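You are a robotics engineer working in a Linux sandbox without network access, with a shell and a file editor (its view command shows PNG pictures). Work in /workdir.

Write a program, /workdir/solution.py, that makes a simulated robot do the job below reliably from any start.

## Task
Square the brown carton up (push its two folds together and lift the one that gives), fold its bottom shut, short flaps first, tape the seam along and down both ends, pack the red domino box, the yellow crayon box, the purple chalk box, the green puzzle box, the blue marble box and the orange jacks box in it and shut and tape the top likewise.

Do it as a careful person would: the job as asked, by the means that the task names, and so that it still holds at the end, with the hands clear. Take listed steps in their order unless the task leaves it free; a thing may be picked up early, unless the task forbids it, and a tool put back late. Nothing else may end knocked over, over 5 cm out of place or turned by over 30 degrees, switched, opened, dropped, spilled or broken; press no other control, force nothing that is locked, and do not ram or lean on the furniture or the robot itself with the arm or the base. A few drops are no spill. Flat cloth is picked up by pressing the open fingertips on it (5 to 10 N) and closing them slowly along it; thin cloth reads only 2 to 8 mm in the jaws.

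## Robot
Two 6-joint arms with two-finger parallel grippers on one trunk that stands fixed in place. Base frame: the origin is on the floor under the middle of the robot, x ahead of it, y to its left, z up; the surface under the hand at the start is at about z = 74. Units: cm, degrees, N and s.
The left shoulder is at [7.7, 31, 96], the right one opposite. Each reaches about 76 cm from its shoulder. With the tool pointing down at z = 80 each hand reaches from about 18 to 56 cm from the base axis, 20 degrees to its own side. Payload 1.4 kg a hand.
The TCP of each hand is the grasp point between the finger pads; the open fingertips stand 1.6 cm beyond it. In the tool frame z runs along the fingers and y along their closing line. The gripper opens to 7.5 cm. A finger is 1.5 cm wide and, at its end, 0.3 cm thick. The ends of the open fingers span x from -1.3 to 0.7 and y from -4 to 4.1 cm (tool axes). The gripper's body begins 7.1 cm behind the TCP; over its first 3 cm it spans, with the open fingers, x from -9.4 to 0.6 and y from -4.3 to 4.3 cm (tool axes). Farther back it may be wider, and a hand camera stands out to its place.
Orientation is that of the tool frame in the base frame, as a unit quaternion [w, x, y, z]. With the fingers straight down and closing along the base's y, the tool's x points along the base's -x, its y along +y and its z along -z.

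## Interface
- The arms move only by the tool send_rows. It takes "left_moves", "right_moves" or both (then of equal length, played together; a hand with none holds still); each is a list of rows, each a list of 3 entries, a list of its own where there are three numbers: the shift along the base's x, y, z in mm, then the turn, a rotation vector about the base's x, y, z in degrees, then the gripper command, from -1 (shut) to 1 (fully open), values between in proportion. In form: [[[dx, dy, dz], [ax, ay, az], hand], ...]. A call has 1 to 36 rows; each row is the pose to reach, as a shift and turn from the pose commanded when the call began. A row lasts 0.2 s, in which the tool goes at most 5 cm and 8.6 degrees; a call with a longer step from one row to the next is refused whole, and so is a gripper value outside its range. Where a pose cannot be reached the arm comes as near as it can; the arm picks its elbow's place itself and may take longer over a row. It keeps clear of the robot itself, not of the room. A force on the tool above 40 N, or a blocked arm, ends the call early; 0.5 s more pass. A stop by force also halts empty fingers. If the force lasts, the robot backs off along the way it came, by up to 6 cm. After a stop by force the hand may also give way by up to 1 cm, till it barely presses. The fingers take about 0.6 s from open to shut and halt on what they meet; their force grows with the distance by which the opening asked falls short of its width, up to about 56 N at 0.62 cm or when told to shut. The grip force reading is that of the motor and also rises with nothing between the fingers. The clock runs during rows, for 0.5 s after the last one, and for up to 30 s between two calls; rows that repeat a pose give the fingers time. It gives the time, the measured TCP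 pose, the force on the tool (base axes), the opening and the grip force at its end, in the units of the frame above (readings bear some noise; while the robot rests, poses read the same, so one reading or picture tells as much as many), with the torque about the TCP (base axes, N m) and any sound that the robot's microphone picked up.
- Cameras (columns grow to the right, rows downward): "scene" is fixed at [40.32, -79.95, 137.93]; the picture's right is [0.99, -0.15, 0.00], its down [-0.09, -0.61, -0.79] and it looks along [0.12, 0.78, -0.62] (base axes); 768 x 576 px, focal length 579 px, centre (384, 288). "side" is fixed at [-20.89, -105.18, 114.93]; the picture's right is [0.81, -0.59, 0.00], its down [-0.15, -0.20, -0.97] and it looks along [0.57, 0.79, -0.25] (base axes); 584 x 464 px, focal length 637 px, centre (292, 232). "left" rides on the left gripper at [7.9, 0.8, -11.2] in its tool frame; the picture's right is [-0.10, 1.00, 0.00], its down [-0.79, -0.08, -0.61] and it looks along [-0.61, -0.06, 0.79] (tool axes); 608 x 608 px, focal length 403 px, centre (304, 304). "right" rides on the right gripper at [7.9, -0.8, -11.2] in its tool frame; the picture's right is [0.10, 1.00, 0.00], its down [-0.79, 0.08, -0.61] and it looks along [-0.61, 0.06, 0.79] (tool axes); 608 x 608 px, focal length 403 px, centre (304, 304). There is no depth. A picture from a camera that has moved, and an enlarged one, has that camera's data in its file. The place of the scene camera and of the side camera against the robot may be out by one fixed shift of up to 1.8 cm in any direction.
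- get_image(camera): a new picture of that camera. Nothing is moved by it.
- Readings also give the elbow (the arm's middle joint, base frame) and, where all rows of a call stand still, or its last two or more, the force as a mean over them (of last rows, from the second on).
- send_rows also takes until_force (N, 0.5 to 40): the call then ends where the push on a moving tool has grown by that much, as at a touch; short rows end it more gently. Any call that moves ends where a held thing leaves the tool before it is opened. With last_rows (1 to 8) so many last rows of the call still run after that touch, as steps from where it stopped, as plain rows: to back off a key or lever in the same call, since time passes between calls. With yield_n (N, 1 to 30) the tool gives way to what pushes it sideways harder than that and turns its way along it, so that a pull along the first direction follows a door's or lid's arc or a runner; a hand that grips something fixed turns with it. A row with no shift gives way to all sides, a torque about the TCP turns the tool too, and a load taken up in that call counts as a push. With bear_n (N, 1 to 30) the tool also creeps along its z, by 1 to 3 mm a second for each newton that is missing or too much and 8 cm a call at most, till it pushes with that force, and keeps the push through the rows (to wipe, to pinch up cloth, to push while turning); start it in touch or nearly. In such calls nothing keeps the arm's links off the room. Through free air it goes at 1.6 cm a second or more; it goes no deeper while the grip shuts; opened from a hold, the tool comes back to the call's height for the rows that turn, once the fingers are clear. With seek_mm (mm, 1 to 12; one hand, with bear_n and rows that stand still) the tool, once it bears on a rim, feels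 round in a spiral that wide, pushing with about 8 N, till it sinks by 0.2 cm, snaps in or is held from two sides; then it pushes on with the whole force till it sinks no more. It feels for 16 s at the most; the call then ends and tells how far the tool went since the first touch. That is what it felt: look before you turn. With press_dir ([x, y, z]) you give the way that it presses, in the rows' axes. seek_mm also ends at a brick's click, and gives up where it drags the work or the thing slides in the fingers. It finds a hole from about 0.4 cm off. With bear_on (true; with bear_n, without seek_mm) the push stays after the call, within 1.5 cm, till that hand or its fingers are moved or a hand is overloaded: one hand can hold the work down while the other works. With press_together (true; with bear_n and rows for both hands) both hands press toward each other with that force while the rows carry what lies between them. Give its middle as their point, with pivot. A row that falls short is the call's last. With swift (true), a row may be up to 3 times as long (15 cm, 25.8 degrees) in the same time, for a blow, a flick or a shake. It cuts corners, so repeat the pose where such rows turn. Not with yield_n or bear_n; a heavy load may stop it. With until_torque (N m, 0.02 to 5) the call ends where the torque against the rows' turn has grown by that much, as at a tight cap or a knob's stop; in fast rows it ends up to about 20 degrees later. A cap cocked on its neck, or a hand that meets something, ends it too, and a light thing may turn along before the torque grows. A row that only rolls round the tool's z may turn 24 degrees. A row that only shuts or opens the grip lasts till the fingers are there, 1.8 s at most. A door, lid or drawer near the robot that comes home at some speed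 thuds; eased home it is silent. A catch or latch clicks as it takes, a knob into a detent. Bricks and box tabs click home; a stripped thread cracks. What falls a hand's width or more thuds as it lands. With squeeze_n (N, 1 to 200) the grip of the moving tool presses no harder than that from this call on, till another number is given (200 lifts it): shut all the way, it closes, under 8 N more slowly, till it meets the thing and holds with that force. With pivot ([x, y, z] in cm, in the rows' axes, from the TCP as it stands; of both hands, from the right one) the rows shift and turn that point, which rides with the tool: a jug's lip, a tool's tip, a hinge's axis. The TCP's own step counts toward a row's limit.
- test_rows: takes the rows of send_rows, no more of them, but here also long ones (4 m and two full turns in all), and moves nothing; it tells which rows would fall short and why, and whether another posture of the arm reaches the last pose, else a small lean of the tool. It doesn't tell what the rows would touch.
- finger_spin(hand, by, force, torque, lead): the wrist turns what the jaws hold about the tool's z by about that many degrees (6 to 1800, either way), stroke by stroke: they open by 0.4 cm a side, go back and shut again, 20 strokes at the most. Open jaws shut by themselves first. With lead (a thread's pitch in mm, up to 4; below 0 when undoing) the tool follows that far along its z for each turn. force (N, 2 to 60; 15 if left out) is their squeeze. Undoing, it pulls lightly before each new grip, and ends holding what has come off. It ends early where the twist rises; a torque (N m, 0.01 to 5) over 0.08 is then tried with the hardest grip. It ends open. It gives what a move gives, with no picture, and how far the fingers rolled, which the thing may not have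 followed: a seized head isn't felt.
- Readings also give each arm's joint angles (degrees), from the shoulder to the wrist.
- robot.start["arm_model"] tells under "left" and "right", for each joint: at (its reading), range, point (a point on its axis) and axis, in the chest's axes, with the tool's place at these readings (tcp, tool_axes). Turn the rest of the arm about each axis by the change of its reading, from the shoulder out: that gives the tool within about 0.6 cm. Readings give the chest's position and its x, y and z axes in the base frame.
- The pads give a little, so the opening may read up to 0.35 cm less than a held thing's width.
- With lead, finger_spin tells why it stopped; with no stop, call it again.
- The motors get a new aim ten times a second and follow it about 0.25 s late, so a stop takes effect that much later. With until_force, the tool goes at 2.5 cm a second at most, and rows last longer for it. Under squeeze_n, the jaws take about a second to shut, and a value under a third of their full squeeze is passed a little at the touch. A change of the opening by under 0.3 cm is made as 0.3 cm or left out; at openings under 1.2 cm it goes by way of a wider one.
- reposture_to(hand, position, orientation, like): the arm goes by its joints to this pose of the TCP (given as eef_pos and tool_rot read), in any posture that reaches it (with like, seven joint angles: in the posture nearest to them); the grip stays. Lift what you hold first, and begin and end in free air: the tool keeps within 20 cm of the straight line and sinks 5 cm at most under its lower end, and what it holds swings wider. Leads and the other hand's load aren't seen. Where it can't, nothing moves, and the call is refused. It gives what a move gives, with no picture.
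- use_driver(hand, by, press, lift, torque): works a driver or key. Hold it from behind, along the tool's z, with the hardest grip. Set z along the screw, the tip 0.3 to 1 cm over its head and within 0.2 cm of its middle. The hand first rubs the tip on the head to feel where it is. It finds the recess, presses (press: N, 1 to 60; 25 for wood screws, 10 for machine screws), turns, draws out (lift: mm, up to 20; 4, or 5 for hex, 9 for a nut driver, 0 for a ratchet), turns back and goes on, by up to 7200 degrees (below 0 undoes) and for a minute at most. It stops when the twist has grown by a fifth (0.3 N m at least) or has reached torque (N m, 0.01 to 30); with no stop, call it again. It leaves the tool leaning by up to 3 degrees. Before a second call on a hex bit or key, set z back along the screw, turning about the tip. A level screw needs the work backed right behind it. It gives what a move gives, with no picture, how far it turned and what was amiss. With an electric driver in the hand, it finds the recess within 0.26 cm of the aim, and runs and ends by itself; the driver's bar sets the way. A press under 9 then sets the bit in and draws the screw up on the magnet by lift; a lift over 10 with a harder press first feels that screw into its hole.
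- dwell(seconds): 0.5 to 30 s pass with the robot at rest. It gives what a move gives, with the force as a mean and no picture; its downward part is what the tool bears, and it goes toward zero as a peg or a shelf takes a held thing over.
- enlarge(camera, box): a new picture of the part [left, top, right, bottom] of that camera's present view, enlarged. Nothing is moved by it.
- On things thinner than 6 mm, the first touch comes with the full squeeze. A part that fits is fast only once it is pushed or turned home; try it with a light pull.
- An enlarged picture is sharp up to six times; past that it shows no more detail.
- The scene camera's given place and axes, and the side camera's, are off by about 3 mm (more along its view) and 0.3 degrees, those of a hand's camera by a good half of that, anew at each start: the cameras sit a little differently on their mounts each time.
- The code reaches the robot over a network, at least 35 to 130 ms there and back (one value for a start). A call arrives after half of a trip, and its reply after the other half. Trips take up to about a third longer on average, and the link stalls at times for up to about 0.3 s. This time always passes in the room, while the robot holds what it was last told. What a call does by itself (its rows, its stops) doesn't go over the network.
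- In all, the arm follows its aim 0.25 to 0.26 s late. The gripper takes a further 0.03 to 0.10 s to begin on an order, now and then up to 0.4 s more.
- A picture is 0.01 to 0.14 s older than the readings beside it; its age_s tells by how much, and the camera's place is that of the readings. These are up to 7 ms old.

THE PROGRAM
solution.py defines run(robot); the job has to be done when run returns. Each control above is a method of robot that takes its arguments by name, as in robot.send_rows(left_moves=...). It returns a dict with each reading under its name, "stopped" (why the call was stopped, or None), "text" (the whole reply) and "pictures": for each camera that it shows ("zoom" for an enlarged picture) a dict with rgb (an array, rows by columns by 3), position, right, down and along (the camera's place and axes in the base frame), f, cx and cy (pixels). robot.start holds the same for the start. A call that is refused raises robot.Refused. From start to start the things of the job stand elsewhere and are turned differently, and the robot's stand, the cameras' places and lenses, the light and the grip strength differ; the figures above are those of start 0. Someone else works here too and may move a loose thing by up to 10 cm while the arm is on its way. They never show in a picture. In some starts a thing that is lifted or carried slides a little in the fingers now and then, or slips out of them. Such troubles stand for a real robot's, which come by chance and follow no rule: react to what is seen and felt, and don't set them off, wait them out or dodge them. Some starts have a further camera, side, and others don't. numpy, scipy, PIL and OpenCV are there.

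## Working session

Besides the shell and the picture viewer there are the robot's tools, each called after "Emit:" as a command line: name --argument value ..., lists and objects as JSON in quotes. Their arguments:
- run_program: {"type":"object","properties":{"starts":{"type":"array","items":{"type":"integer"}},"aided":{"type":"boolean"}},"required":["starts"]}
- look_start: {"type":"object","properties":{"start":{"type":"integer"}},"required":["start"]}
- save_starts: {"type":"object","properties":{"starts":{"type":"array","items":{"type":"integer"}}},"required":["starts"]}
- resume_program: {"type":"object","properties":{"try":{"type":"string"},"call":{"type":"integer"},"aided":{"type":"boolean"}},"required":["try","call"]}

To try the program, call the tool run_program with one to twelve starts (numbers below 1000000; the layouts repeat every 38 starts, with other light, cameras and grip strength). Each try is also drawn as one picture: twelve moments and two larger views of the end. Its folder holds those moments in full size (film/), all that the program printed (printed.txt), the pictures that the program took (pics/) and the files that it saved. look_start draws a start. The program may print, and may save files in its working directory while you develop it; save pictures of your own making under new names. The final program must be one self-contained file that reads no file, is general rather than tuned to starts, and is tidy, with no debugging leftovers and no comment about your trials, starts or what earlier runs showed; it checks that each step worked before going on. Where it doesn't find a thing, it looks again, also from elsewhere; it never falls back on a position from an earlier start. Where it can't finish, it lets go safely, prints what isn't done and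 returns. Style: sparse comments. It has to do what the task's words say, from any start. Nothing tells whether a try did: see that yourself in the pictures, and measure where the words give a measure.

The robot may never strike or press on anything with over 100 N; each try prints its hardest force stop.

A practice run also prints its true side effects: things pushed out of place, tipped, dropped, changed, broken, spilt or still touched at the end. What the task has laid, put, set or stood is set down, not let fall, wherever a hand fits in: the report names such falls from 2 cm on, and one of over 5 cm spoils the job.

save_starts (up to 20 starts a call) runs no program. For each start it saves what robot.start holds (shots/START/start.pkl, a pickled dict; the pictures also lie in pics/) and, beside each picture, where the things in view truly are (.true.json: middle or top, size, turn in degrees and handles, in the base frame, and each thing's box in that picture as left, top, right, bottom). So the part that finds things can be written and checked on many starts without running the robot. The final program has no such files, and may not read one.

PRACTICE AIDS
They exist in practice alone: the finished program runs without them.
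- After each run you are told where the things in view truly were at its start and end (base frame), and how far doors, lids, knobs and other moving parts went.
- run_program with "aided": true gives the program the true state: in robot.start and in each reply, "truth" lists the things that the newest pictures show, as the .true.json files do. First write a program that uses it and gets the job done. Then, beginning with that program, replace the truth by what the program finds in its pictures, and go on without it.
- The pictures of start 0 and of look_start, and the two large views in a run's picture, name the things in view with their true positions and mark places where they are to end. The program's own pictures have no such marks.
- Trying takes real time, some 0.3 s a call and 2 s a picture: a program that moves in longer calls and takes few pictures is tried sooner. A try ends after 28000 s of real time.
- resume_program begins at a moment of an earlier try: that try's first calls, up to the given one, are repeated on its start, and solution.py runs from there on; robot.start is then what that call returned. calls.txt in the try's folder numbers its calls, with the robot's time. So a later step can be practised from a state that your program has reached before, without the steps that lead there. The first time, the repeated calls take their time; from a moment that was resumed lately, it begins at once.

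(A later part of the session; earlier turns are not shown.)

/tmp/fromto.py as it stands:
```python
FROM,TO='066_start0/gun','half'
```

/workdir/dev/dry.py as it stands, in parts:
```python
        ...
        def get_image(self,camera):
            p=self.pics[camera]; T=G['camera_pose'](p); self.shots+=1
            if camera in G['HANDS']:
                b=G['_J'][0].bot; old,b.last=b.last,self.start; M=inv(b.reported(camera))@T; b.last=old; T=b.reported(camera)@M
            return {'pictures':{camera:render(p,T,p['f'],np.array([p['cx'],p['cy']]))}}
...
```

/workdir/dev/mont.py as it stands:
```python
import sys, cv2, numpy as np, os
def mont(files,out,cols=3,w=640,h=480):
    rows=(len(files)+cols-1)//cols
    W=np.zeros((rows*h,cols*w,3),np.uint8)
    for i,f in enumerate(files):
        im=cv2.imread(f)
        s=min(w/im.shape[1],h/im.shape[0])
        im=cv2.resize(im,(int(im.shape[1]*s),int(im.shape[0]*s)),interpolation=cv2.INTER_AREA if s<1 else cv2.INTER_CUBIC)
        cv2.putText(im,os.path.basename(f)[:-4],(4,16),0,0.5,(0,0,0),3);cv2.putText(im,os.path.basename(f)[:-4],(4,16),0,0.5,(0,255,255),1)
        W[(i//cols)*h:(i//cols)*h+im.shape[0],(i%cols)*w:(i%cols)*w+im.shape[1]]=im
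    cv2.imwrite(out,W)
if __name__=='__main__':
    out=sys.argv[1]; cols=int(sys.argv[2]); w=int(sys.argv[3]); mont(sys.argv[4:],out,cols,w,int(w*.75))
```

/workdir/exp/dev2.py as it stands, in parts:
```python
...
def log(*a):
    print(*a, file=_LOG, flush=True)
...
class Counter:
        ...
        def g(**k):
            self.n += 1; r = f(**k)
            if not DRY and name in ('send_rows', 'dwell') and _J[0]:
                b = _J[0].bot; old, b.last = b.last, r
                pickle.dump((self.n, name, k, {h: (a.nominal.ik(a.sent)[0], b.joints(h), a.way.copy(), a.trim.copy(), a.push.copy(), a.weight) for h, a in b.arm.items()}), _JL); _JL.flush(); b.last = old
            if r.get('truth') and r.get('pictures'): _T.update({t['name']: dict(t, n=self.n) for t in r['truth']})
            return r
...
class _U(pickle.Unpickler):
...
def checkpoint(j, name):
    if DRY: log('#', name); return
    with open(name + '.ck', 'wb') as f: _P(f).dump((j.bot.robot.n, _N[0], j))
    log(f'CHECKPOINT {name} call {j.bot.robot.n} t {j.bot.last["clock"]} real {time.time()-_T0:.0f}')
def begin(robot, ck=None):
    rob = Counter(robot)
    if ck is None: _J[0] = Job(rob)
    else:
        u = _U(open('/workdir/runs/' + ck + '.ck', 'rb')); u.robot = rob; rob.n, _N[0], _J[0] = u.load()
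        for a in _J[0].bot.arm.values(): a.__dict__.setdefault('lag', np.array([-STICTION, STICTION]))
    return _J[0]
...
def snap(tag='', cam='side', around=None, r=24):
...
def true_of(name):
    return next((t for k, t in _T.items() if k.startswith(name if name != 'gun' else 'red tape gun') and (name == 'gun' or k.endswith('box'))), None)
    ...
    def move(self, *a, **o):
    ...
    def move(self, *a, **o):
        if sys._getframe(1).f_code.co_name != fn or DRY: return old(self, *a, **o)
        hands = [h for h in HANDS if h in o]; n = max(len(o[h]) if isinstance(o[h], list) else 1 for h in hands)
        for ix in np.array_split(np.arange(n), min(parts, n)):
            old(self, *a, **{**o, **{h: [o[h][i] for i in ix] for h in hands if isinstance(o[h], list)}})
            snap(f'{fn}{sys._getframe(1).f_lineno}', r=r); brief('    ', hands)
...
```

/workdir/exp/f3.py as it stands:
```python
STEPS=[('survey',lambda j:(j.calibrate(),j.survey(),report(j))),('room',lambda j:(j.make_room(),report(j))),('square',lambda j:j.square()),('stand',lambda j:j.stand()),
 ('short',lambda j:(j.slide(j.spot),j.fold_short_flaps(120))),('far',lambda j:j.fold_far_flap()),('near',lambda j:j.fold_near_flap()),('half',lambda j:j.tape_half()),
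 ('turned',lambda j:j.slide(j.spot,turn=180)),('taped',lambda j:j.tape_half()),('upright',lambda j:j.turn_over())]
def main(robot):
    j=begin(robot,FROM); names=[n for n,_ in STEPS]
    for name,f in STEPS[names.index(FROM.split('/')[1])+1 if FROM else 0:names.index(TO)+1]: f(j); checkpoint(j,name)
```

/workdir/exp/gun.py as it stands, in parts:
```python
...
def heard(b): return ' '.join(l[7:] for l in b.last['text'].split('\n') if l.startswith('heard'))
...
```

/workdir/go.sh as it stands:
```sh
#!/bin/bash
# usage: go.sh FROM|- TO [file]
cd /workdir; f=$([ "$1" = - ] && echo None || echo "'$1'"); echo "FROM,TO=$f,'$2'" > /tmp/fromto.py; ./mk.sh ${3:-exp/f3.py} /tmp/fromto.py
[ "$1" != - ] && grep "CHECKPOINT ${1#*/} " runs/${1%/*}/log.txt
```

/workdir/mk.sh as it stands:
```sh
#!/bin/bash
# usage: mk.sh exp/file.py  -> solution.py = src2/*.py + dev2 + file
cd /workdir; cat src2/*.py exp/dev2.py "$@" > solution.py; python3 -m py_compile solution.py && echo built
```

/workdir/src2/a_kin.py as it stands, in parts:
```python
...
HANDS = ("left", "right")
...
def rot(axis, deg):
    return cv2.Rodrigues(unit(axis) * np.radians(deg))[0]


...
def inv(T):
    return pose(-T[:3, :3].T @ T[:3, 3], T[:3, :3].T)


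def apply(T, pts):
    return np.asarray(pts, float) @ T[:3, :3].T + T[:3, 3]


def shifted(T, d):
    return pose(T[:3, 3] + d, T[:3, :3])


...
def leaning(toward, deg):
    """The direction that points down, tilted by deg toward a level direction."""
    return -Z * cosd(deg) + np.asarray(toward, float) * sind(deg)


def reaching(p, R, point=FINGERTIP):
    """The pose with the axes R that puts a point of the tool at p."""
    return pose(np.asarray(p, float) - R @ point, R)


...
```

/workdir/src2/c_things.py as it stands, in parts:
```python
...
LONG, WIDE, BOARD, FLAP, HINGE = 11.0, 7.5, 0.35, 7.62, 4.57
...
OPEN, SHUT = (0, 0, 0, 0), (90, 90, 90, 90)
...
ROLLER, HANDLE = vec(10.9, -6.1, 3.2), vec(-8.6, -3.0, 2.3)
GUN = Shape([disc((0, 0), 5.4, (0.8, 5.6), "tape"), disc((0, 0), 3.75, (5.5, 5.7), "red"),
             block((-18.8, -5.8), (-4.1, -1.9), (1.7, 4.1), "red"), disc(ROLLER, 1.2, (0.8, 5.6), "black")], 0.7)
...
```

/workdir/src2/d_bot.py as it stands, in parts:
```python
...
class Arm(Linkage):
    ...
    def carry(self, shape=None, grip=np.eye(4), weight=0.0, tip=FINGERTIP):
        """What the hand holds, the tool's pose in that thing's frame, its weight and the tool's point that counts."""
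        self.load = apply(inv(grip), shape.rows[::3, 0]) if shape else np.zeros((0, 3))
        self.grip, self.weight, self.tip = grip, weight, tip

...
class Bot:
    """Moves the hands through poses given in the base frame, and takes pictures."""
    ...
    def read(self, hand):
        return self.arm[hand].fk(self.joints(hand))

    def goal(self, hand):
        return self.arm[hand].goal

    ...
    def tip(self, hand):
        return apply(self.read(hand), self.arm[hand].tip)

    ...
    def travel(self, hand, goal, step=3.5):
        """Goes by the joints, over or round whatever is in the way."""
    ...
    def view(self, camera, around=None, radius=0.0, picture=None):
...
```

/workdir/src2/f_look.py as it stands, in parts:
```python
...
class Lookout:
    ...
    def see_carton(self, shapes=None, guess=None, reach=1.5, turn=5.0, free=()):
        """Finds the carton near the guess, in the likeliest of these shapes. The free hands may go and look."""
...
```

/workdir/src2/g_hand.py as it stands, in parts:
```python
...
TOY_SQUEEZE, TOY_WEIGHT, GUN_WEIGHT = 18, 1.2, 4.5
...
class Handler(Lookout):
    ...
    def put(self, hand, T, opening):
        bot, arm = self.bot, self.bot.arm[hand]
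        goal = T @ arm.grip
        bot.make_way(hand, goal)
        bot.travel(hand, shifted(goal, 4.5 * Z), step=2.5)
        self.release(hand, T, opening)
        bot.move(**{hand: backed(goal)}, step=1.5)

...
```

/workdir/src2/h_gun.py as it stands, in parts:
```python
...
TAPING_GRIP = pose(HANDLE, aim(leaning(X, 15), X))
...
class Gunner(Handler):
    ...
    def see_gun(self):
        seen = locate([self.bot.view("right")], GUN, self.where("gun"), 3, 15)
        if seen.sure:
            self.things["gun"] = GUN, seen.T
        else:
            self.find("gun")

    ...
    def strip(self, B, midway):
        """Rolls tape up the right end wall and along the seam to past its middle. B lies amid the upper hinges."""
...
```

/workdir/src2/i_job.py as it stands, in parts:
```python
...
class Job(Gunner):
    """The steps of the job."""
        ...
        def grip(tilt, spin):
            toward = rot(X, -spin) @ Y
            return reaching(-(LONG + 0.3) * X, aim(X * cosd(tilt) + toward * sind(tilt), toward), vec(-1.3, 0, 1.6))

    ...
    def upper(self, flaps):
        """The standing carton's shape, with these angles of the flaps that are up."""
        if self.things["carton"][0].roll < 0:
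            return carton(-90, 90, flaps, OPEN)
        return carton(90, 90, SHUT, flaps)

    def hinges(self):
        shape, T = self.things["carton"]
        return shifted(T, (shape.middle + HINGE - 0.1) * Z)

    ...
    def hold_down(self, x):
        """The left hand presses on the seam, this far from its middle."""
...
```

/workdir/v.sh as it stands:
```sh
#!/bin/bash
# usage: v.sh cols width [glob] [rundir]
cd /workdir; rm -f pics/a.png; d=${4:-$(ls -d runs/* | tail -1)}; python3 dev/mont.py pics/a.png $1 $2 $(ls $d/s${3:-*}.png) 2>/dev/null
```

View /workdir/pics/a.png

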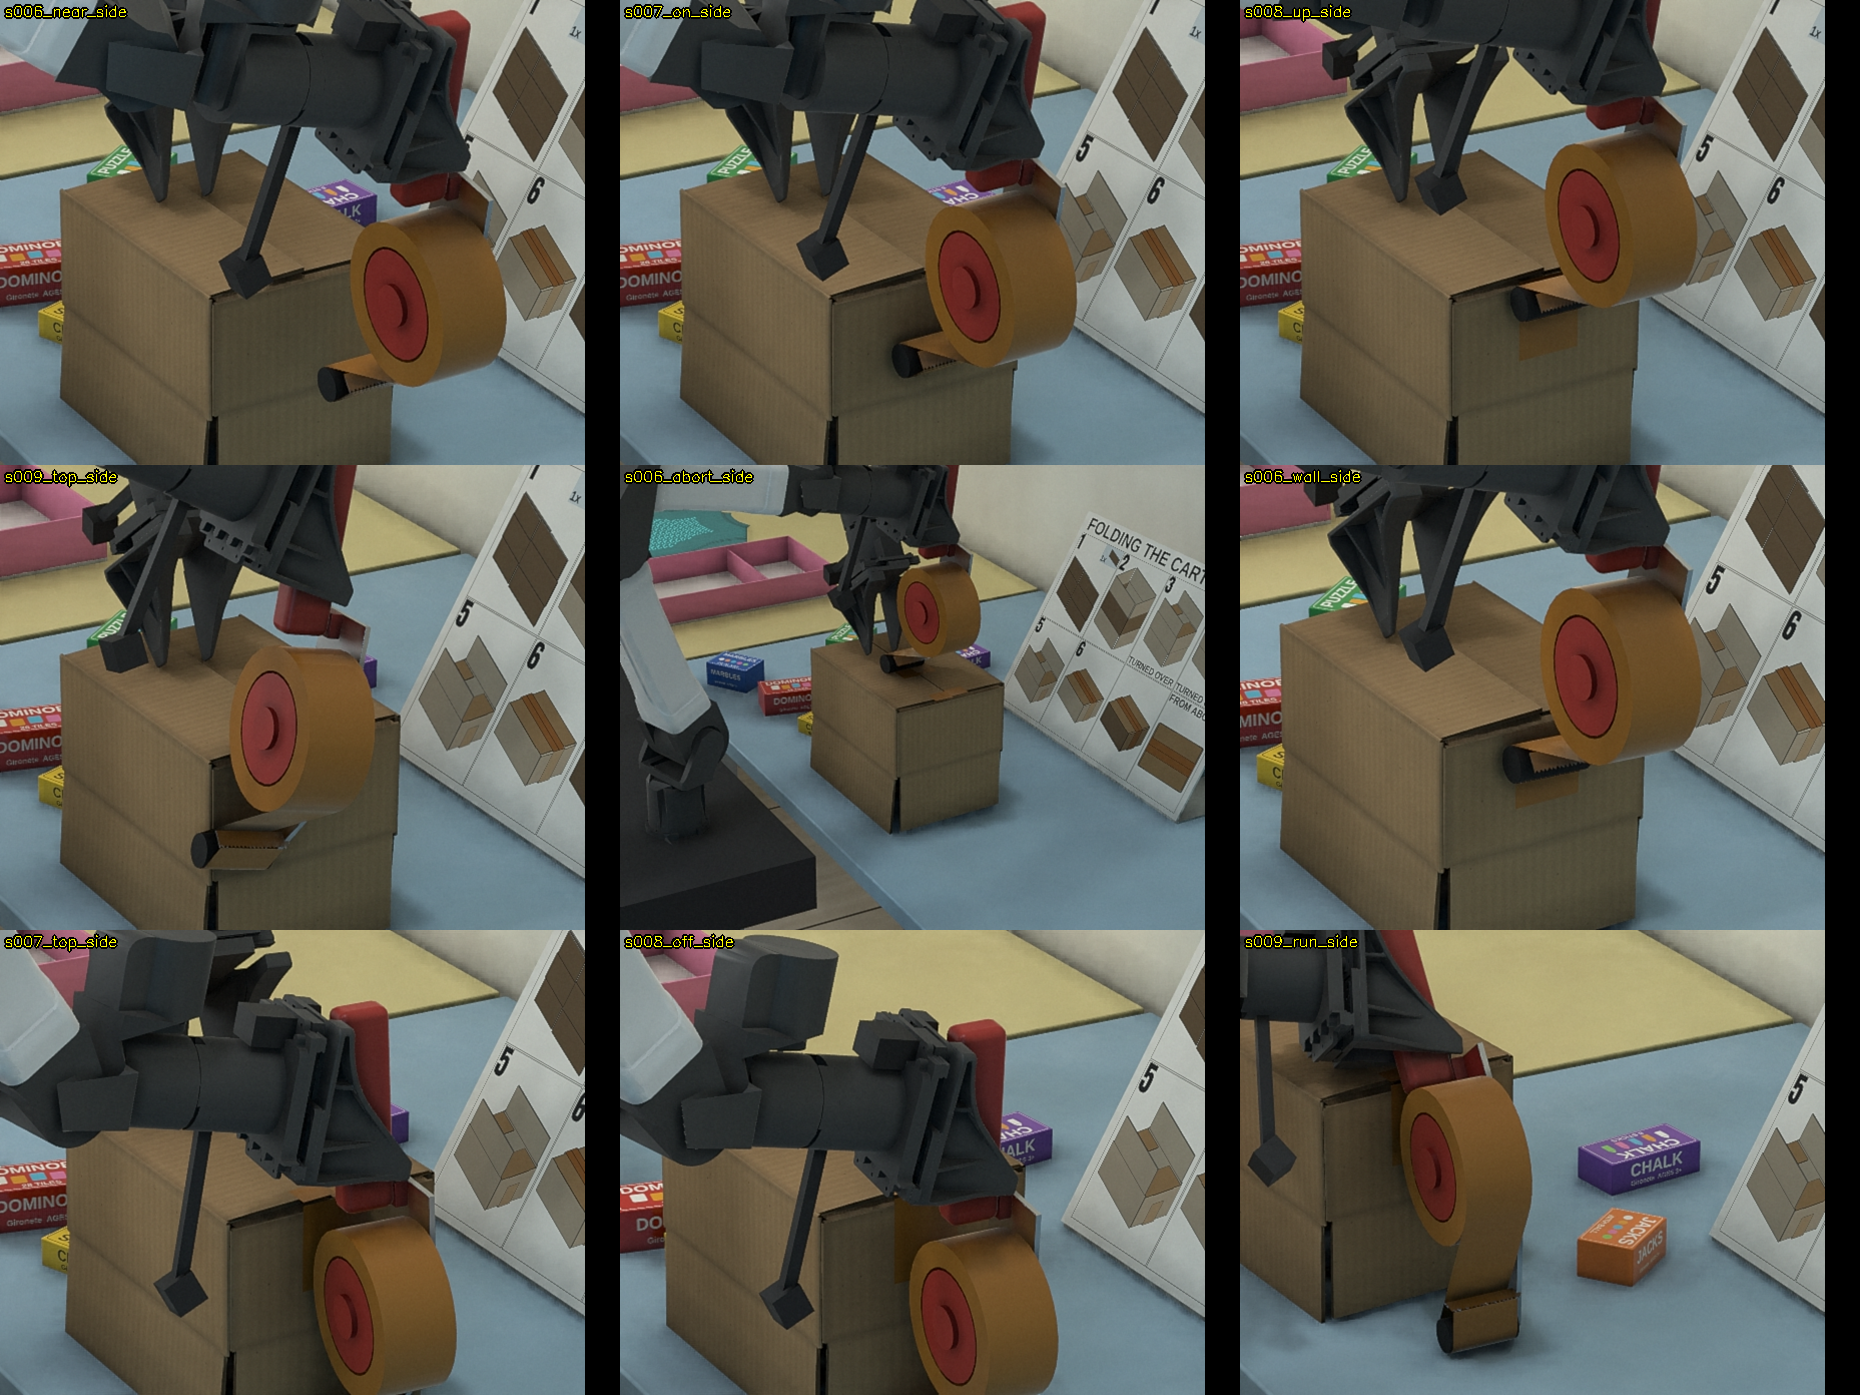

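```bash
cd /workdir; cat runs/042_start8/log.txt | cut -c1-200 | head -40; head -3 runs/042_start8/calls.txt; cat runs/043_start8/log.txt | cut -c1-200 | head -50; python3 - <<'E'
import cv2,numpy as np,glob
def crop(f,box,k): im=cv2.imread(f)[box[1]:box[3],box[0]:box[2]]; return cv2.resize(im,(600,450),interpolation=cv2.INTER_CUBIC)
a=cv2.imread('runs/042_start8/s006_near_side.png'); print(a.shape)
ims=[crop('runs/042_start8/s006_near_side.png',(280,300,480,450),3),crop('runs/042_start8/s007_on_side.png',(240,280,440,430),3),crop('runs/042_start8/s009_top_side.png',(160,300,360,450),3),crop('runs/067_start0/s057_a_snap.png',(150,240,350,390),3)]
cv2.imwrite('pics/a.png',np.vstack([np.hstack(ims[:2]),np.hstack(ims[2:])]))
E
```

```text
  no gun
  GUN [41.7, -63.2, 76.9] -117.0 0
  GUN [41.7, -63.2, 76.9] -116.0 0
[230.0] near roller [17.2  0.1 -4.3] phi 11 true-read [-0.09 -0.31 -1.  ] F[-2.  0. -5.] [35.8, -13.4, 86.1] yaw -89.0 tilt 90 wall 91.1 bbf=90.3 fbf=87.1 ftf=-3.9 lbf=90.0 rbf=90.0 [] 
CHECKPOINT gun call 250
  TRUE near [35.8, -13.4, 86.1] yaw -89.0 tilt 90 wall 91.1 bbf=90.3 fbf=87.1 ftf=-3.9 lbf=90.0 rbf=90.0
[232.4] on roller [11.3 -0.3 -4.6] phi 14 true-read [ 0.22 -0.31 -1.05] F[ 3. -7. -3.] [35.8, -13.4, 86.1] yaw -89.0 tilt 90 wall 91.1 bbf=90.3 fbf=87.1 ftf=-3.9 lbf=90.0 rbf=90.0 [] 
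  TRUE on [35.8, -13.4, 86.1] yaw -89.0 tilt 90 wall 91.1 bbf=90.3 fbf=87.1 ftf=-3.9 lbf=90.0 rbf=90.0
[234.3] up roller [11.2 -0.5 -2.8] phi 14 true-read [ 0.26 -0.29 -1.03] F[-0. -6. -8.] [35.8, -13.4, 86.1] yaw -89.0 tilt 90 wall 91.1 bbf=90.3 fbf=87.1 ftf=-3.9 lbf=90.0 rbf=90.0 [] ['heard: rip']
[236.2] up roller [11.2 -0.4 -0.4] phi 14 true-read [ 0.29 -0.29 -1.06] F[ 0. -7. -9.] [35.8, -13.4, 86.1] yaw -89.0 tilt 90 wall 91.1 bbf=90.3 fbf=87.1 ftf=-3.9 lbf=90.0 rbf=90.0 [] ['heard: rip']
  TRUE up [35.8, -13.4, 86.1] yaw -89.0 tilt 90 wall 91.1 bbf=90.3 fbf=87.1 ftf=-3.9 lbf=90.0 rbf=90.0
[239.0] edge roller [11.8 -6.  -4.3] phi 6 true-read [ 0.33 -0.53 -1.03] F[-1. -0. -8.] [35.8, -13.4, 86.1] yaw -89.0 tilt 90 wall 91.1 bbf=90.3 fbf=87.1 ftf=-3.9 lbf=90.0 rbf=90.0 [] ['heard: snap']
[240.9] top roller [11.3 -6.2 -4.7] phi 3 true-read [ 0.26 -0.47 -0.97] F[ 3. -4. -2.] [35.8, -13.4, 86.1] yaw -89.0 tilt 90 wall 91.1 bbf=90.3 fbf=87.1 ftf=-3.9 lbf=90.0 rbf=90.0 [] 
[242.7] top roller [11.1 -6.5 -5.9] phi -2 true-read [ 0.44 -0.58 -0.85] F[-4. -6. -5.] [35.8, -13.4, 86.1] yaw -89.0 tilt 90 wall 91.1 bbf=90.3 fbf=87.1 ftf=-3.9 lbf=90.0 rbf=90.0 [] 
  TRUE top [35.8, -13.4, 86.1] yaw -89.0 tilt 90 wall 91.1 bbf=90.3 fbf=87.1 ftf=-3.9 lbf=90.0 rbf=90.0
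CHECKPOINT top call 276
1 1.8 s send_rows
2 6.5 s send_rows
3 7.9 s send_rows
on [11.3 -0.1 -3.6] phi 14 F[ 3. -5. -2.] ([35.8, -13.4, 86.1], -89.0, 90) 87.1 90.3
up [11.1  1.8 -0.1] phi 12 F[ 0. -5. -8.] 
up [10.5  2.1  1.1] phi 13 F[ 0. -4. -8.]  heard: rip
up [8.1 1.  1.9] phi 17 F[ 1. -1. -7.] 
edge [ 4.7 -1.6  1.7] phi 13 F[ 0. -0. -6.] ([35.8, -13.4, 86.1], -89.0, 90) 87.3 90.3
press [ 4.4 -2.3  1. ] phi 12 F[-0. -3.  4.] ([35.8, -13.4, 86.1], -89.0, 90) 90.3 90.3
  !! STOP stopped in row 9 (right hand): the arm was blocked; the commanded pose is now the measured one
ABORT Abort('stop') [('main', 629), ('move', 275), ('_checked', 478), ('_checked', 454)]
  TRUE abort [35.9, -13.4, 86.1] yaw -89.0 tilt 90 wall 91.1 bbf=90.3 fbf=90.3 lbf=90.0 rbf=90.0
(464, 584, 3)
```

View /workdir/pics/a.png

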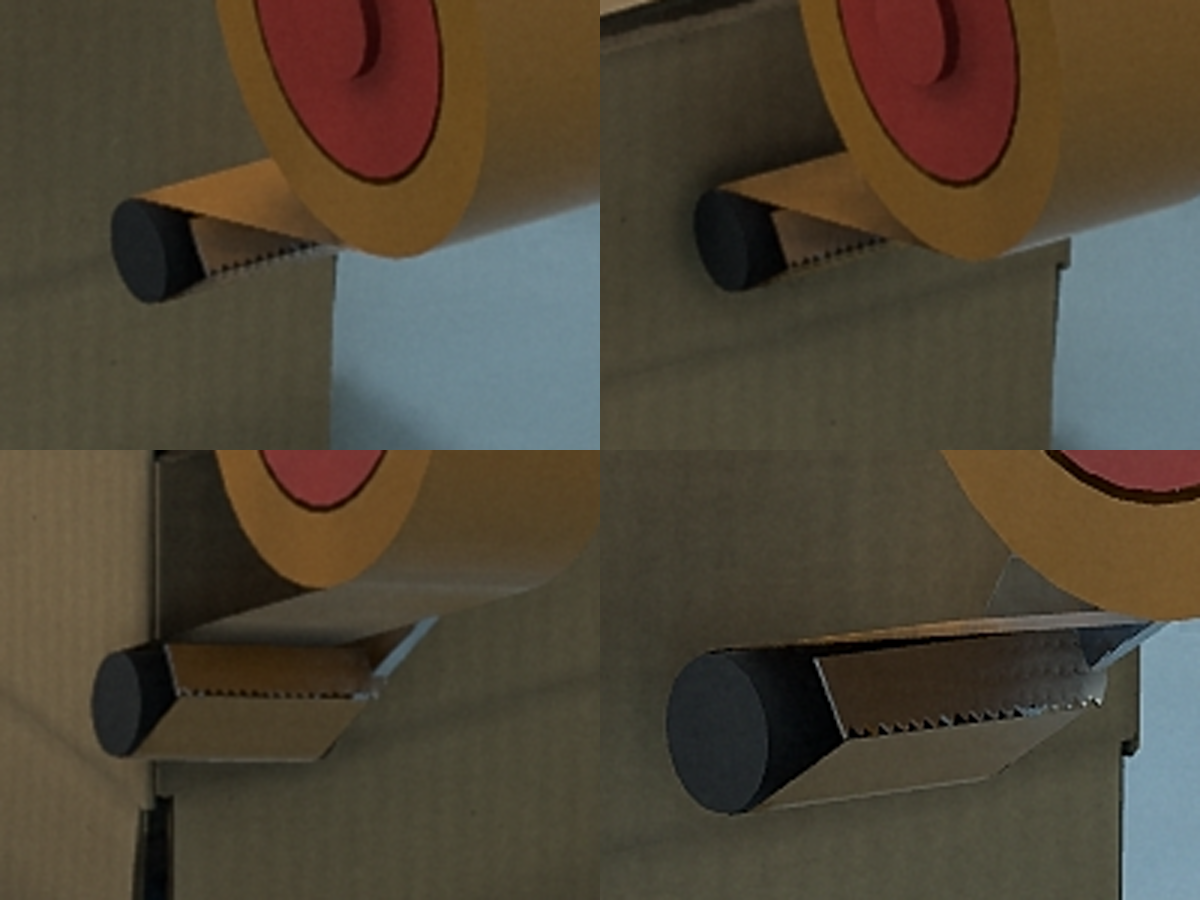

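```bash
cd /workdir; cat > exp/x1.py <<'E'
def main(robot):
    j=begin(robot,FROM); bot=b=j.bot; B=j.hinges(); arm, u = bot.arm["right"], B[:3, 0]; aside=0.0; S=dict(yaw=0,roll=0)
    log('grip',arm.grip.round(2).tolist(),TAPING_GRIP.round(2).tolist())
    def roller_at(x, z, tilt):
        down, axle = leaning(-u, tilt), np.cross(u, Z)
        R = rot(Z,S['yaw'])@rot(u,S['roll'])@np.column_stack([down, np.cross(axle, down), axle])
        return reaching(apply(B, (x, aside, z)), R, ROLLER) @ arm.grip
    def go(x, z, tilt=12, push=(0, 0), step=0.6, rows=2, steer=0.6):
        nonlocal aside
        bot.move(right=roller_at(x, z, tilt), push={"right": push[0] * u + push[1] * Z}, step=step, turn=4, rows=rows)
        at = apply(inv(B), bot.tip("right")); aside = np.clip(aside - steer * at[1], -2, 2)
        return at
    def tell(tag,at):
        G=inv(B)@b.read('right')@inv(arm.grip); b.robot.get_image(camera='scene'); g=true_of('gun')
        log(tag,S,at.round(1),b.last['right_contact_force'],repr(b.heard),'axle',G[:3,2].round(2),'mid',apply(B@G,(-4,-.8,2.9)).round(1),{k:v for k,v in g.items() if k in('centre','yaw','tilt','axes')}); b.heard=''
    wall = LONG + BOARD + 1.2
    bot.travel("right", roller_at(wall + 5, -6, 12), step=2.5)
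    for yaw,tilt in ((6,12),(-6,12),(0,22)):
        S['yaw']=yaw; go(wall + 2, -6,tilt, steer=0); at = go(wall, -6,tilt, push=(-1, 0)); at = go(at[0], -6,tilt, push=(-3, 0))
        for z in (-6,-4,-2): at = go(at[0], z,tilt, push=(-5.5, 1))
        tell(f'wall tilt {tilt}',at); go(at[0],-2,tilt); go(wall+2,-2,tilt)
    S['yaw']=0; go(wall+2,3.5)
    for roll,f,tilt in ((0,13,15),(6,8,15),(-6,8,15),(0,8,28)):
        S['roll']=roll; go(9.5,3.5,tilt); go(9.5,1.4,tilt,push=(0,-3))
        for x in (9.5,7.5,5.5): at=go(x,1.3,tilt,push=(-1,-f))
        tell(f'top {f} tilt {tilt}',at); go(at[0],1.4,tilt); go(at[0],3.5,tilt)
    go(16,8); snap('f','scene',B[:3,3],14); log(true_of('gun'))
E
./go.sh 066_start0/gun half exp/x1.py
```

```text
built
CHECKPOINT gun call 300 t 460.3 real 98
```

Emit:
resume_program --try "066_start0" --call 300 --aided true

```text
start 0: the program ran to its end; ended at 548 s after 63 calls; force stops 0; side effects: post carton back bottom is still touched; post carton front bottom is still touched; post gun is still touched; picture: runs/068_start0/film.png
truly, at the start (base frame, cm): brown carton middle [49.4, -17.4, 74.2], turned -98.0 degrees; red domino box middle [37.5, 9.6, 75.7], turned -49.0 degrees; brown carton inside top [45.4, -16.8, 81.8], turned -98.0 degrees; yellow crayon box middle [51.6, 4.5, 75.1], turned -126.0 degrees; purple chalk box middle [56.7, 30.0, 75.3], turned 27.0 degrees; green puzzle box middle [37.5, 21.0, 75.8], turned -34.0 degrees; blue marble box middle [53.7, 18.2, 75.8], turned -5.0 degrees; orange jacks box middle [64.0, 5.9, 75.5], turned -16.0 degrees; brown carton left bottom flap middle [41.9, -12.7, 74.8], turned to 0.0 degrees (shut 90.0, open 0.0); brown carton front bottom flap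 middle [41.1, -16.2, 74.2], turned to 0.0 degrees (shut 90.0, open 0.0); brown carton left wall middle [49.9, -13.9, 74.8], turned to 2.0 degrees (shut 90.0, open 0.0); brown carton back bottom flap middle [38.9, -31.0, 75.1], turned to 0.0 degrees (shut 90.0, open 0.0); brown carton right bottom flap middle [38.8, -34.5, 74.4], turned to -0.0 degrees (shut 90.0, open 0.0); brown carton back wall middle [47.2, -32.2, 75.1], turned to 178.0 degrees (shut 90.0, open 0.0); brown carton left top flap middle [57.8, -15.0, 74.8], turned to 0.0 degrees (shut 90.0, open 0.0); pink gift tray middle [50.0, 62.8, 76.5], turned -90.0 degrees
truly, at the end (base frame, cm): brown carton middle [34.8, -13.4, 86.1], turned -89.0 degrees; red domino box middle [37.5, 9.6, 75.7], turned -49.0 degrees; brown carton inside top [42.5, -13.2, 90.1], turned -89.0 degrees; yellow crayon box middle [42.1, 32.0, 75.1], turned 162.0 degrees; purple chalk box middle [56.7, 30.0, 75.3], turned 27.0 degrees; green puzzle box middle [37.5, 21.0, 75.8], turned -34.0 degrees; blue marble box middle [53.7, 18.1, 75.8], turned -5.0 degrees; orange jacks box middle [64.0, 5.9, 75.5], turned -16.0 degrees; brown carton left bottom flap middle [42.2, -6.1, 90.3], turned to 90.0 degrees (shut 90.0, open 0.0); brown carton front bottom flap middle [38.6, -13.3, 90.7], turned to 89.8 degrees (shut 90.0, open 0.0); brown carton back bottom flap middle [46.4, -13.7, 90.7], turned to 90.3 degrees (shut 90.0, open 0.0); red tape gun middle [42.0, -36.9, 110.7], turned 115.0 degrees; brown carton left wall middle [42.3, -2.3, 86.1], turned to 87.4 degrees (shut 90.0, open 0.0); brown carton back wall middle [50.2, -13.6, 86.1], turned to 92.6 degrees (shut 90.0, open 0.0); brown carton right bottom flap middle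 [42.8, -20.9, 90.3], turned to 90.0 degrees (shut 90.0, open 0.0); brown carton right wall middle [42.8, -24.7, 86.1], turned to 87.4 degrees (shut 90.0, open 0.0)
truly, parts that move: brown carton left bottom flap turns from 90 (shut) to 0 (open) degrees: 0 at the start, 0 to 90 on the way, 90 at the end; brown carton front bottom flap turns from 90 (shut) to 0 (open) degrees: 0 at the start, 0 to 90.3 on the way, 89.8 at the end; brown carton left wall turns from 90 (shut) to 0 (open) degrees: 2 at the start, 2 to 87.4 on the way, 87.4 at the end; brown carton back bottom flap turns from 90 (shut) to 0 (open) degrees: 0 at the start, 0 to 90.3 on the way, 90.3 at the end; brown carton right bottom flap turns from 90 (shut) to 0 (open) degrees: -0 at the start, -0 to 90 on the way, 90 at the end; brown carton back wall turns from 90 (shut) to 0 (open) degrees: 178 at the start, 92.6 to 178 on the way, 92.6 at the end; brown carton left top flap turns from 90 (shut) to 0 (open) degrees: 0 at the start, 0 to 0 on the way, 0 at the end; brown carton right wall turns from 90 (shut) to 0 (open) degrees: 87.4 at the start, 87.4 to 87.4 on the way, 87.4 at the end
```

```bash
cd /workdir; d=$(ls -d runs/* | tail -1); cut -c1-400 $d/log.txt; ./v.sh 1 700 '*snap'
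```

```text
grip [[0.93, -0.0, 0.37, -8.35], [-0.0, -1.0, -0.0, -3.0], [0.37, 0.0, -0.93, 2.28], [0.0, 0.0, 0.0, 1.0]] [[0.97, 0.0, 0.26, -8.6], [0.0, -1.0, 0.0, -3.0], [0.26, 0.0, -0.97, 2.3], [0.0, 0.0, 0.0, 1.0]]
wall tilt 12 {'yaw': 6, 'roll': 0} [12.1 -0.  -2.8] [-0.2, -6.9, -10.0] '' axle [ 0.11 -0.99 -0.03] mid [ 43.8 -33.5 101.4] {'centre': [42.9, -33.7, 100.6], 'yaw': 121.0, 'tilt': 85}
wall tilt 12 {'yaw': -6, 'roll': 0} [12.3  0.2 -2.7] [-1.0, -6.4, -8.9] '' axle [-0.09 -1.   -0.04] mid [ 42.3 -33.6 101.5] {'centre': [41.4, -33.7, 100.7], 'yaw': 109.0, 'tilt': 86}
wall tilt 22 {'yaw': 0, 'roll': 0} [12.2  0.3 -2.7] [0.6, -6.5, -7.8] '' axle [ 0.01 -1.   -0.03] mid [ 43.3 -35.8  99.8] {'centre': [42.4, -35.9, 99.1], 'yaw': 104.0, 'tilt': 86}
top 13 tilt 15 {'yaw': 0, 'roll': 0} [5.8 0.  1.2] [1.7, -2.1, 9.3] '' axle [ 0.   -1.   -0.02] mid [ 42.9 -27.8 104.9] {'centre': [42.1, -27.5, 104.5], 'yaw': 111.0, 'tilt': 85}
top 8 tilt 15 {'yaw': 0, 'roll': 6} [ 5.  -0.   1.3] [2.0, -2.1, 7.2] '' axle [ 0.   -0.99 -0.11] mid [ 41.6 -27.4 104.8] {'centre': [40.8, -27.1, 104.3], 'yaw': 92.0, 'tilt': 90}
top 8 tilt 15 {'yaw': 0, 'roll': -6} [5.1 0.3 1.2] [2.8, -2.1, 6.2] '' axle [ 0.01 -1.    0.09] mid [ 44.6 -27.3 104.7] {'centre': [43.6, -27.0, 104.2], 'yaw': 129.0, 'tilt': 78}
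top 8 tilt 28 {'yaw': 0, 'roll': 0} [5.3 0.1 1.2] [2.4, -2.9, 5.9] '' axle [ 0.01 -1.   -0.01] mid [ 43.3 -30.2 102.4] {'centre': [42.4, -29.8, 102.1], 'yaw': 104.0, 'tilt': 85}
  TRUE f [34.8, -13.4, 86.1] yaw -89.0 tilt 90 wall 87.4 bbf=90 fbf=90 lbf=90 rbf=90
{'name': 'red tape gun', 'centre': [42.0, -36.9, 110.7], 'size': [30.7, 12.5, 5.8], 'yaw': 115.0, 'tilt': 85, 'foot_top_z': [94.2, 127.3], 'handles': [[42.9, -37.2, 120.2]], 'n': 363}
```

View /workdir/pics/a.png

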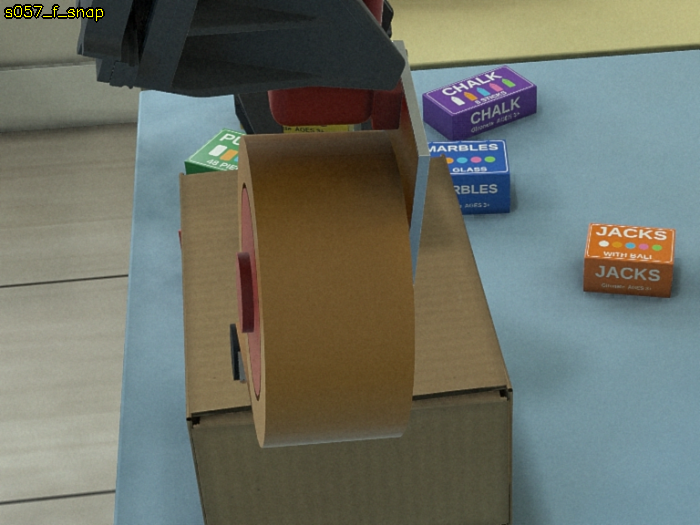

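```bash
cd /workdir; cat > exp/x1.py <<'E'
def main(robot):
    j=begin(robot,FROM); bot=b=j.bot; arm=b.arm['right']
    arm.carry(GUN,TAPING_GRIP,GUN_WEIGHT,apply(inv(TAPING_GRIP),ROLLER))
    def feel(self,hand):
        v=b.view('scene',apply(b.read('right')@inv(arm.grip),(0,0,3)),20); b.view('right'); log('GUN',(b.read('right')@inv(arm.grip)).round(3).tolist(),true_of('gun'))
    Job.feel_grip=feel
    old=Bot.move; k=[0]
    def move(self,*a,**o):
        old(self,*a,**o)
        if sys._getframe(1).f_code.co_name=='go':
            k[0]+=1
            log(k[0],apply(inv(j.hinges()),b.tip('right')).round(1),b.last['right_contact_force'],repr(b.heard[-22:]))
    Bot.move=move
    j.strip(j.hinges(),lambda: j.hold_down(-8.5))
    bot.move(left=shifted(bot.goal("left"), 4 * Z), push={"left": 0 * Z}, step=1)
    snap('f','scene',j.hinges()[:3,3],14);snap('f','side',j.hinges()[:3,3],14)
    j.put("right", j.gun_rest, 5.5); j.see_gun(); j.see_carton([j.upper(SHUT)], reach=2, free=HANDS); checkpoint(j,'half')
    snap('f','scene',j.hinges()[:3,3],14)
E
./go.sh 066_start0/gun half exp/x1.py
```

```text
built
CHECKPOINT gun call 300 t 460.3 real 98
```

Emit:
resume_program --try "066_start0" --call 300 --aided true

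```text
start 0: the program ran to its end; ended at 534 s after 53 calls; force stops 0; side effects: none; picture: runs/069_start0/film.png
truly, at the start (base frame, cm): brown carton middle [49.4, -17.4, 74.2], turned -98.0 degrees; red domino box middle [37.5, 9.6, 75.7], turned -49.0 degrees; brown carton inside top [45.4, -16.8, 81.8], turned -98.0 degrees; yellow crayon box middle [51.6, 4.5, 75.1], turned -126.0 degrees; purple chalk box middle [56.7, 30.0, 75.3], turned 27.0 degrees; green puzzle box middle [37.5, 21.0, 75.8], turned -34.0 degrees; blue marble box middle [53.7, 18.2, 75.8], turned -5.0 degrees; orange jacks box middle [64.0, 5.9, 75.5], turned -16.0 degrees; brown carton left bottom flap middle [41.9, -12.7, 74.8], turned to 0.0 degrees (shut 90.0, open 0.0); brown carton front bottom flap middle [41.1, -16.2, 74.2], turned to 0.0 degrees (shut 90.0, open 0.0); brown carton left wall middle [49.9, -13.9, 74.8], turned to 2.0 degrees (shut 90.0, open 0.0); brown carton back bottom flap middle [38.9, -31.0, 75.1], turned to 0.0 degrees (shut 90.0, open 0.0); brown carton right bottom flap middle [38.8, -34.5, 74.4], turned to -0.0 degrees (shut 90.0, open 0.0); brown carton back wall middle [47.2, -32.2, 75.1], turned to 178.0 degrees (shut 90.0, open 0.0); brown carton left top flap middle [57.8, -15.0, 74.8], turned to 0.0 degrees (shut 90.0, open 0.0); pink gift tray middle [50.0, 62.8, 76.5], turned -90.0 degrees
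truly, at the end (base frame, cm): brown carton middle [35.0, -13.0, 86.1], turned -88.0 degrees; red domino box middle [37.5, 9.6, 75.7], turned -49.0 degrees; brown carton inside top [42.7, -12.8, 90.1], turned -88.0 degrees; yellow crayon box middle [42.1, 32.0, 75.1], turned 162.0 degrees; purple chalk box middle [56.7, 30.0, 75.3], turned 27.0 degrees; green puzzle box middle [37.5, 21.0, 75.8], turned -34.0 degrees; blue marble box middle [53.7, 18.1, 75.8], turned -5.0 degrees; orange jacks box middle [64.0, 5.9, 75.5], turned -16.0 degrees; brown carton left bottom flap middle [42.3, -5.8, 90.3], turned to 90.0 degrees (shut 90.0, open 0.0); brown carton front bottom flap middle [38.9, -12.9, 90.7], turned to 90.3 degrees (shut 90.0, open 0.0); brown carton right bottom flap middle [43.1, -20.5, 90.3], turned to 90.0 degrees (shut 90.0, open 0.0); brown carton left wall middle [42.4, -2.0, 86.1], turned to 87.4 degrees (shut 90.0, open 0.0); brown carton back bottom flap middle [46.6, -13.4, 90.7], turned to 90.3 degrees (shut 90.0, open 0.0); brown carton right wall middle [43.1, -24.3, 86.1], turned to 87.4 degrees (shut 90.0, open 0.0); brown carton back wall middle [50.4, -13.2, 86.1], turned to 92.6 degrees (shut 90.0, open 0.0); brown carton left top flap middle [42.4, -2.0, 78.2], turned to -0.0 degrees (shut 90.0, open 0.0)
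truly, parts that move: brown carton left bottom flap turns from 90 (shut) to 0 (open) degrees: 0 at the start, 0 to 90 on the way, 90 at the end; brown carton front bottom flap turns from 90 (shut) to 0 (open) degrees: 0 at the start, 0 to 90.3 on the way, 90.3 at the end; brown carton left wall turns from 90 (shut) to 0 (open) degrees: 2 at the start, 2 to 87.4 on the way, 87.4 at the end; brown carton back bottom flap turns from 90 (shut) to 0 (open) degrees: 0 at the start, 0 to 90.3 on the way, 90.3 at the end; brown carton right bottom flap turns from 90 (shut) to 0 (open) degrees: -0 at the start, -0 to 90 on the way, 90 at the end; brown carton back wall turns from 90 (shut) to 0 (open) degrees: 178 at the start, 92.6 to 178 on the way, 92.6 at the end; brown carton left top flap turns from 90 (shut) to 0 (open) degrees: 0 at the start, 0 to 0 on the way, -0 at the end; brown carton right wall turns from 90 (shut) to 0 (open) degrees: 87.4 at the start, 87.4 to 87.4 on the way, 87.4 at the end
```

```bash
cd /workdir; d=$(ls -d runs/* | tail -1); cut -c1-400 $d/log.txt; ./v.sh 3 600 '*snap'
```

```text
GUN [[-0.003, 0.039, -0.999, 46.866], [0.214, -0.976, -0.038, -38.837], [-0.977, -0.214, -0.005, 93.893], [0.0, 0.0, 0.0, 1.0]] {'name': 'red tape gun', 'centre': [43.6, -38.9, 97.3], 'size': [30.7, 12.5, 5.8], 'yaw': 89.0, 'tilt': 91, 'foot_top_z': [80.9, 113.6], 'handles': [[43.5, -39.2, 106.8]], 'n': 304}
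1 [15.4  0.7 -6.2] [4.1, -3.4, -2.2] ''
2 [12.6  0.7 -5.5] [4.5, -4.3, -2.7] ''
3 [12.4  0.5 -5.4] [5.5, -2.0, -2.5] ''
4 [12.3  0.3 -5.3] [4.0, -6.8, -2.8] ''
5 [12.2 -0.5 -4.7] [-0.1, -6.4, -7.3] ''
6 [12.2 -0.7 -3.3] [0.3, -7.5, -8.1] 'heard: rip'
7 [12.2 -0.3 -1.6] [-4.7, -5.8, -7.5] 'heard: ripheard: rip'
8 [12.2 -0.5 -0.8] [-4.2, -4.4, -8.6] 'heard: ripheard: rip'
9 [11.4  0.3  1.3] [-3.2, 0.0, -7.8] 'heard: ripheard: rip'
10 [10.2  0.1  1.5] [0.6, -0.8, -5.7] 'heard: ripheard: rip'
11 [10.2 -0.2  1.3] [2.6, -2.3, 1.4] 'ipheard: ripheard: rip'
12 [ 6.4 -0.9  1.2] [2.9, -2.1, 4.6] 'ipheard: ripheard: rip'
13 [ 3.8 -0.4  1.2] [-0.5, -2.1, 4.6] 'ipheard: ripheard: rip'
14 [ 2.3 -0.1  1.2] [-2.2, -2.7, 4.7] 'ipheard: ripheard: rip'
15 [ 0.8 -0.1  1.1] [0.1, 1.0, 4.1] 'ipheard: ripheard: rip'
16 [-1.   0.2  1.1] [-0.6, -1.4, 5.1] 'ipheard: ripheard: rip'
17 [-3.2  0.   1.1] [0.2, -1.3, 5.0] 'ipheard: ripheard: rip'
18 [-3.8  0.6  1.5] [-0.3, 0.4, 0.3] 'ipheard: ripheard: rip'
19 [-3.4  0.5  3.9] [-0.4, 0.4, -7.7] 'ipheard: ripheard: rip'
20 [7.6 0.9 9.5] [-3.1, 2.5, -7.5] 'pheard: ripheard: snap'
  TRUE f [35.0, -13.0, 86.1] yaw -88.0 tilt 90 wall 87.4 bbf=90 fbf=90 ftf=3 lbf=90 rbf=90
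  TRUE f [35.0, -13.0, 86.1] yaw -88.0 tilt 90 wall 87.4 bbf=90 fbf=90 ftf=3 lbf=90 rbf=90
  see run:2046>main:2093 (42.4,-13.2,-88)->(42.7,-13.1,-88) r-90 w90 n817 sh0.52 sc0.27 v3 | [35.0, -13.0, 86.1] yaw -88.0 tilt 90 wall 87.4 bbf=90 fbf=90 lbf=90 rbf=90
CHECKPOINT half call 352 t 533.6 real 99
  TRUE f [35.0, -13.0, 86.1] yaw -88.0 tilt 90 wall 87.4 bbf=90 fbf=90 lbf=90 rbf=90
```

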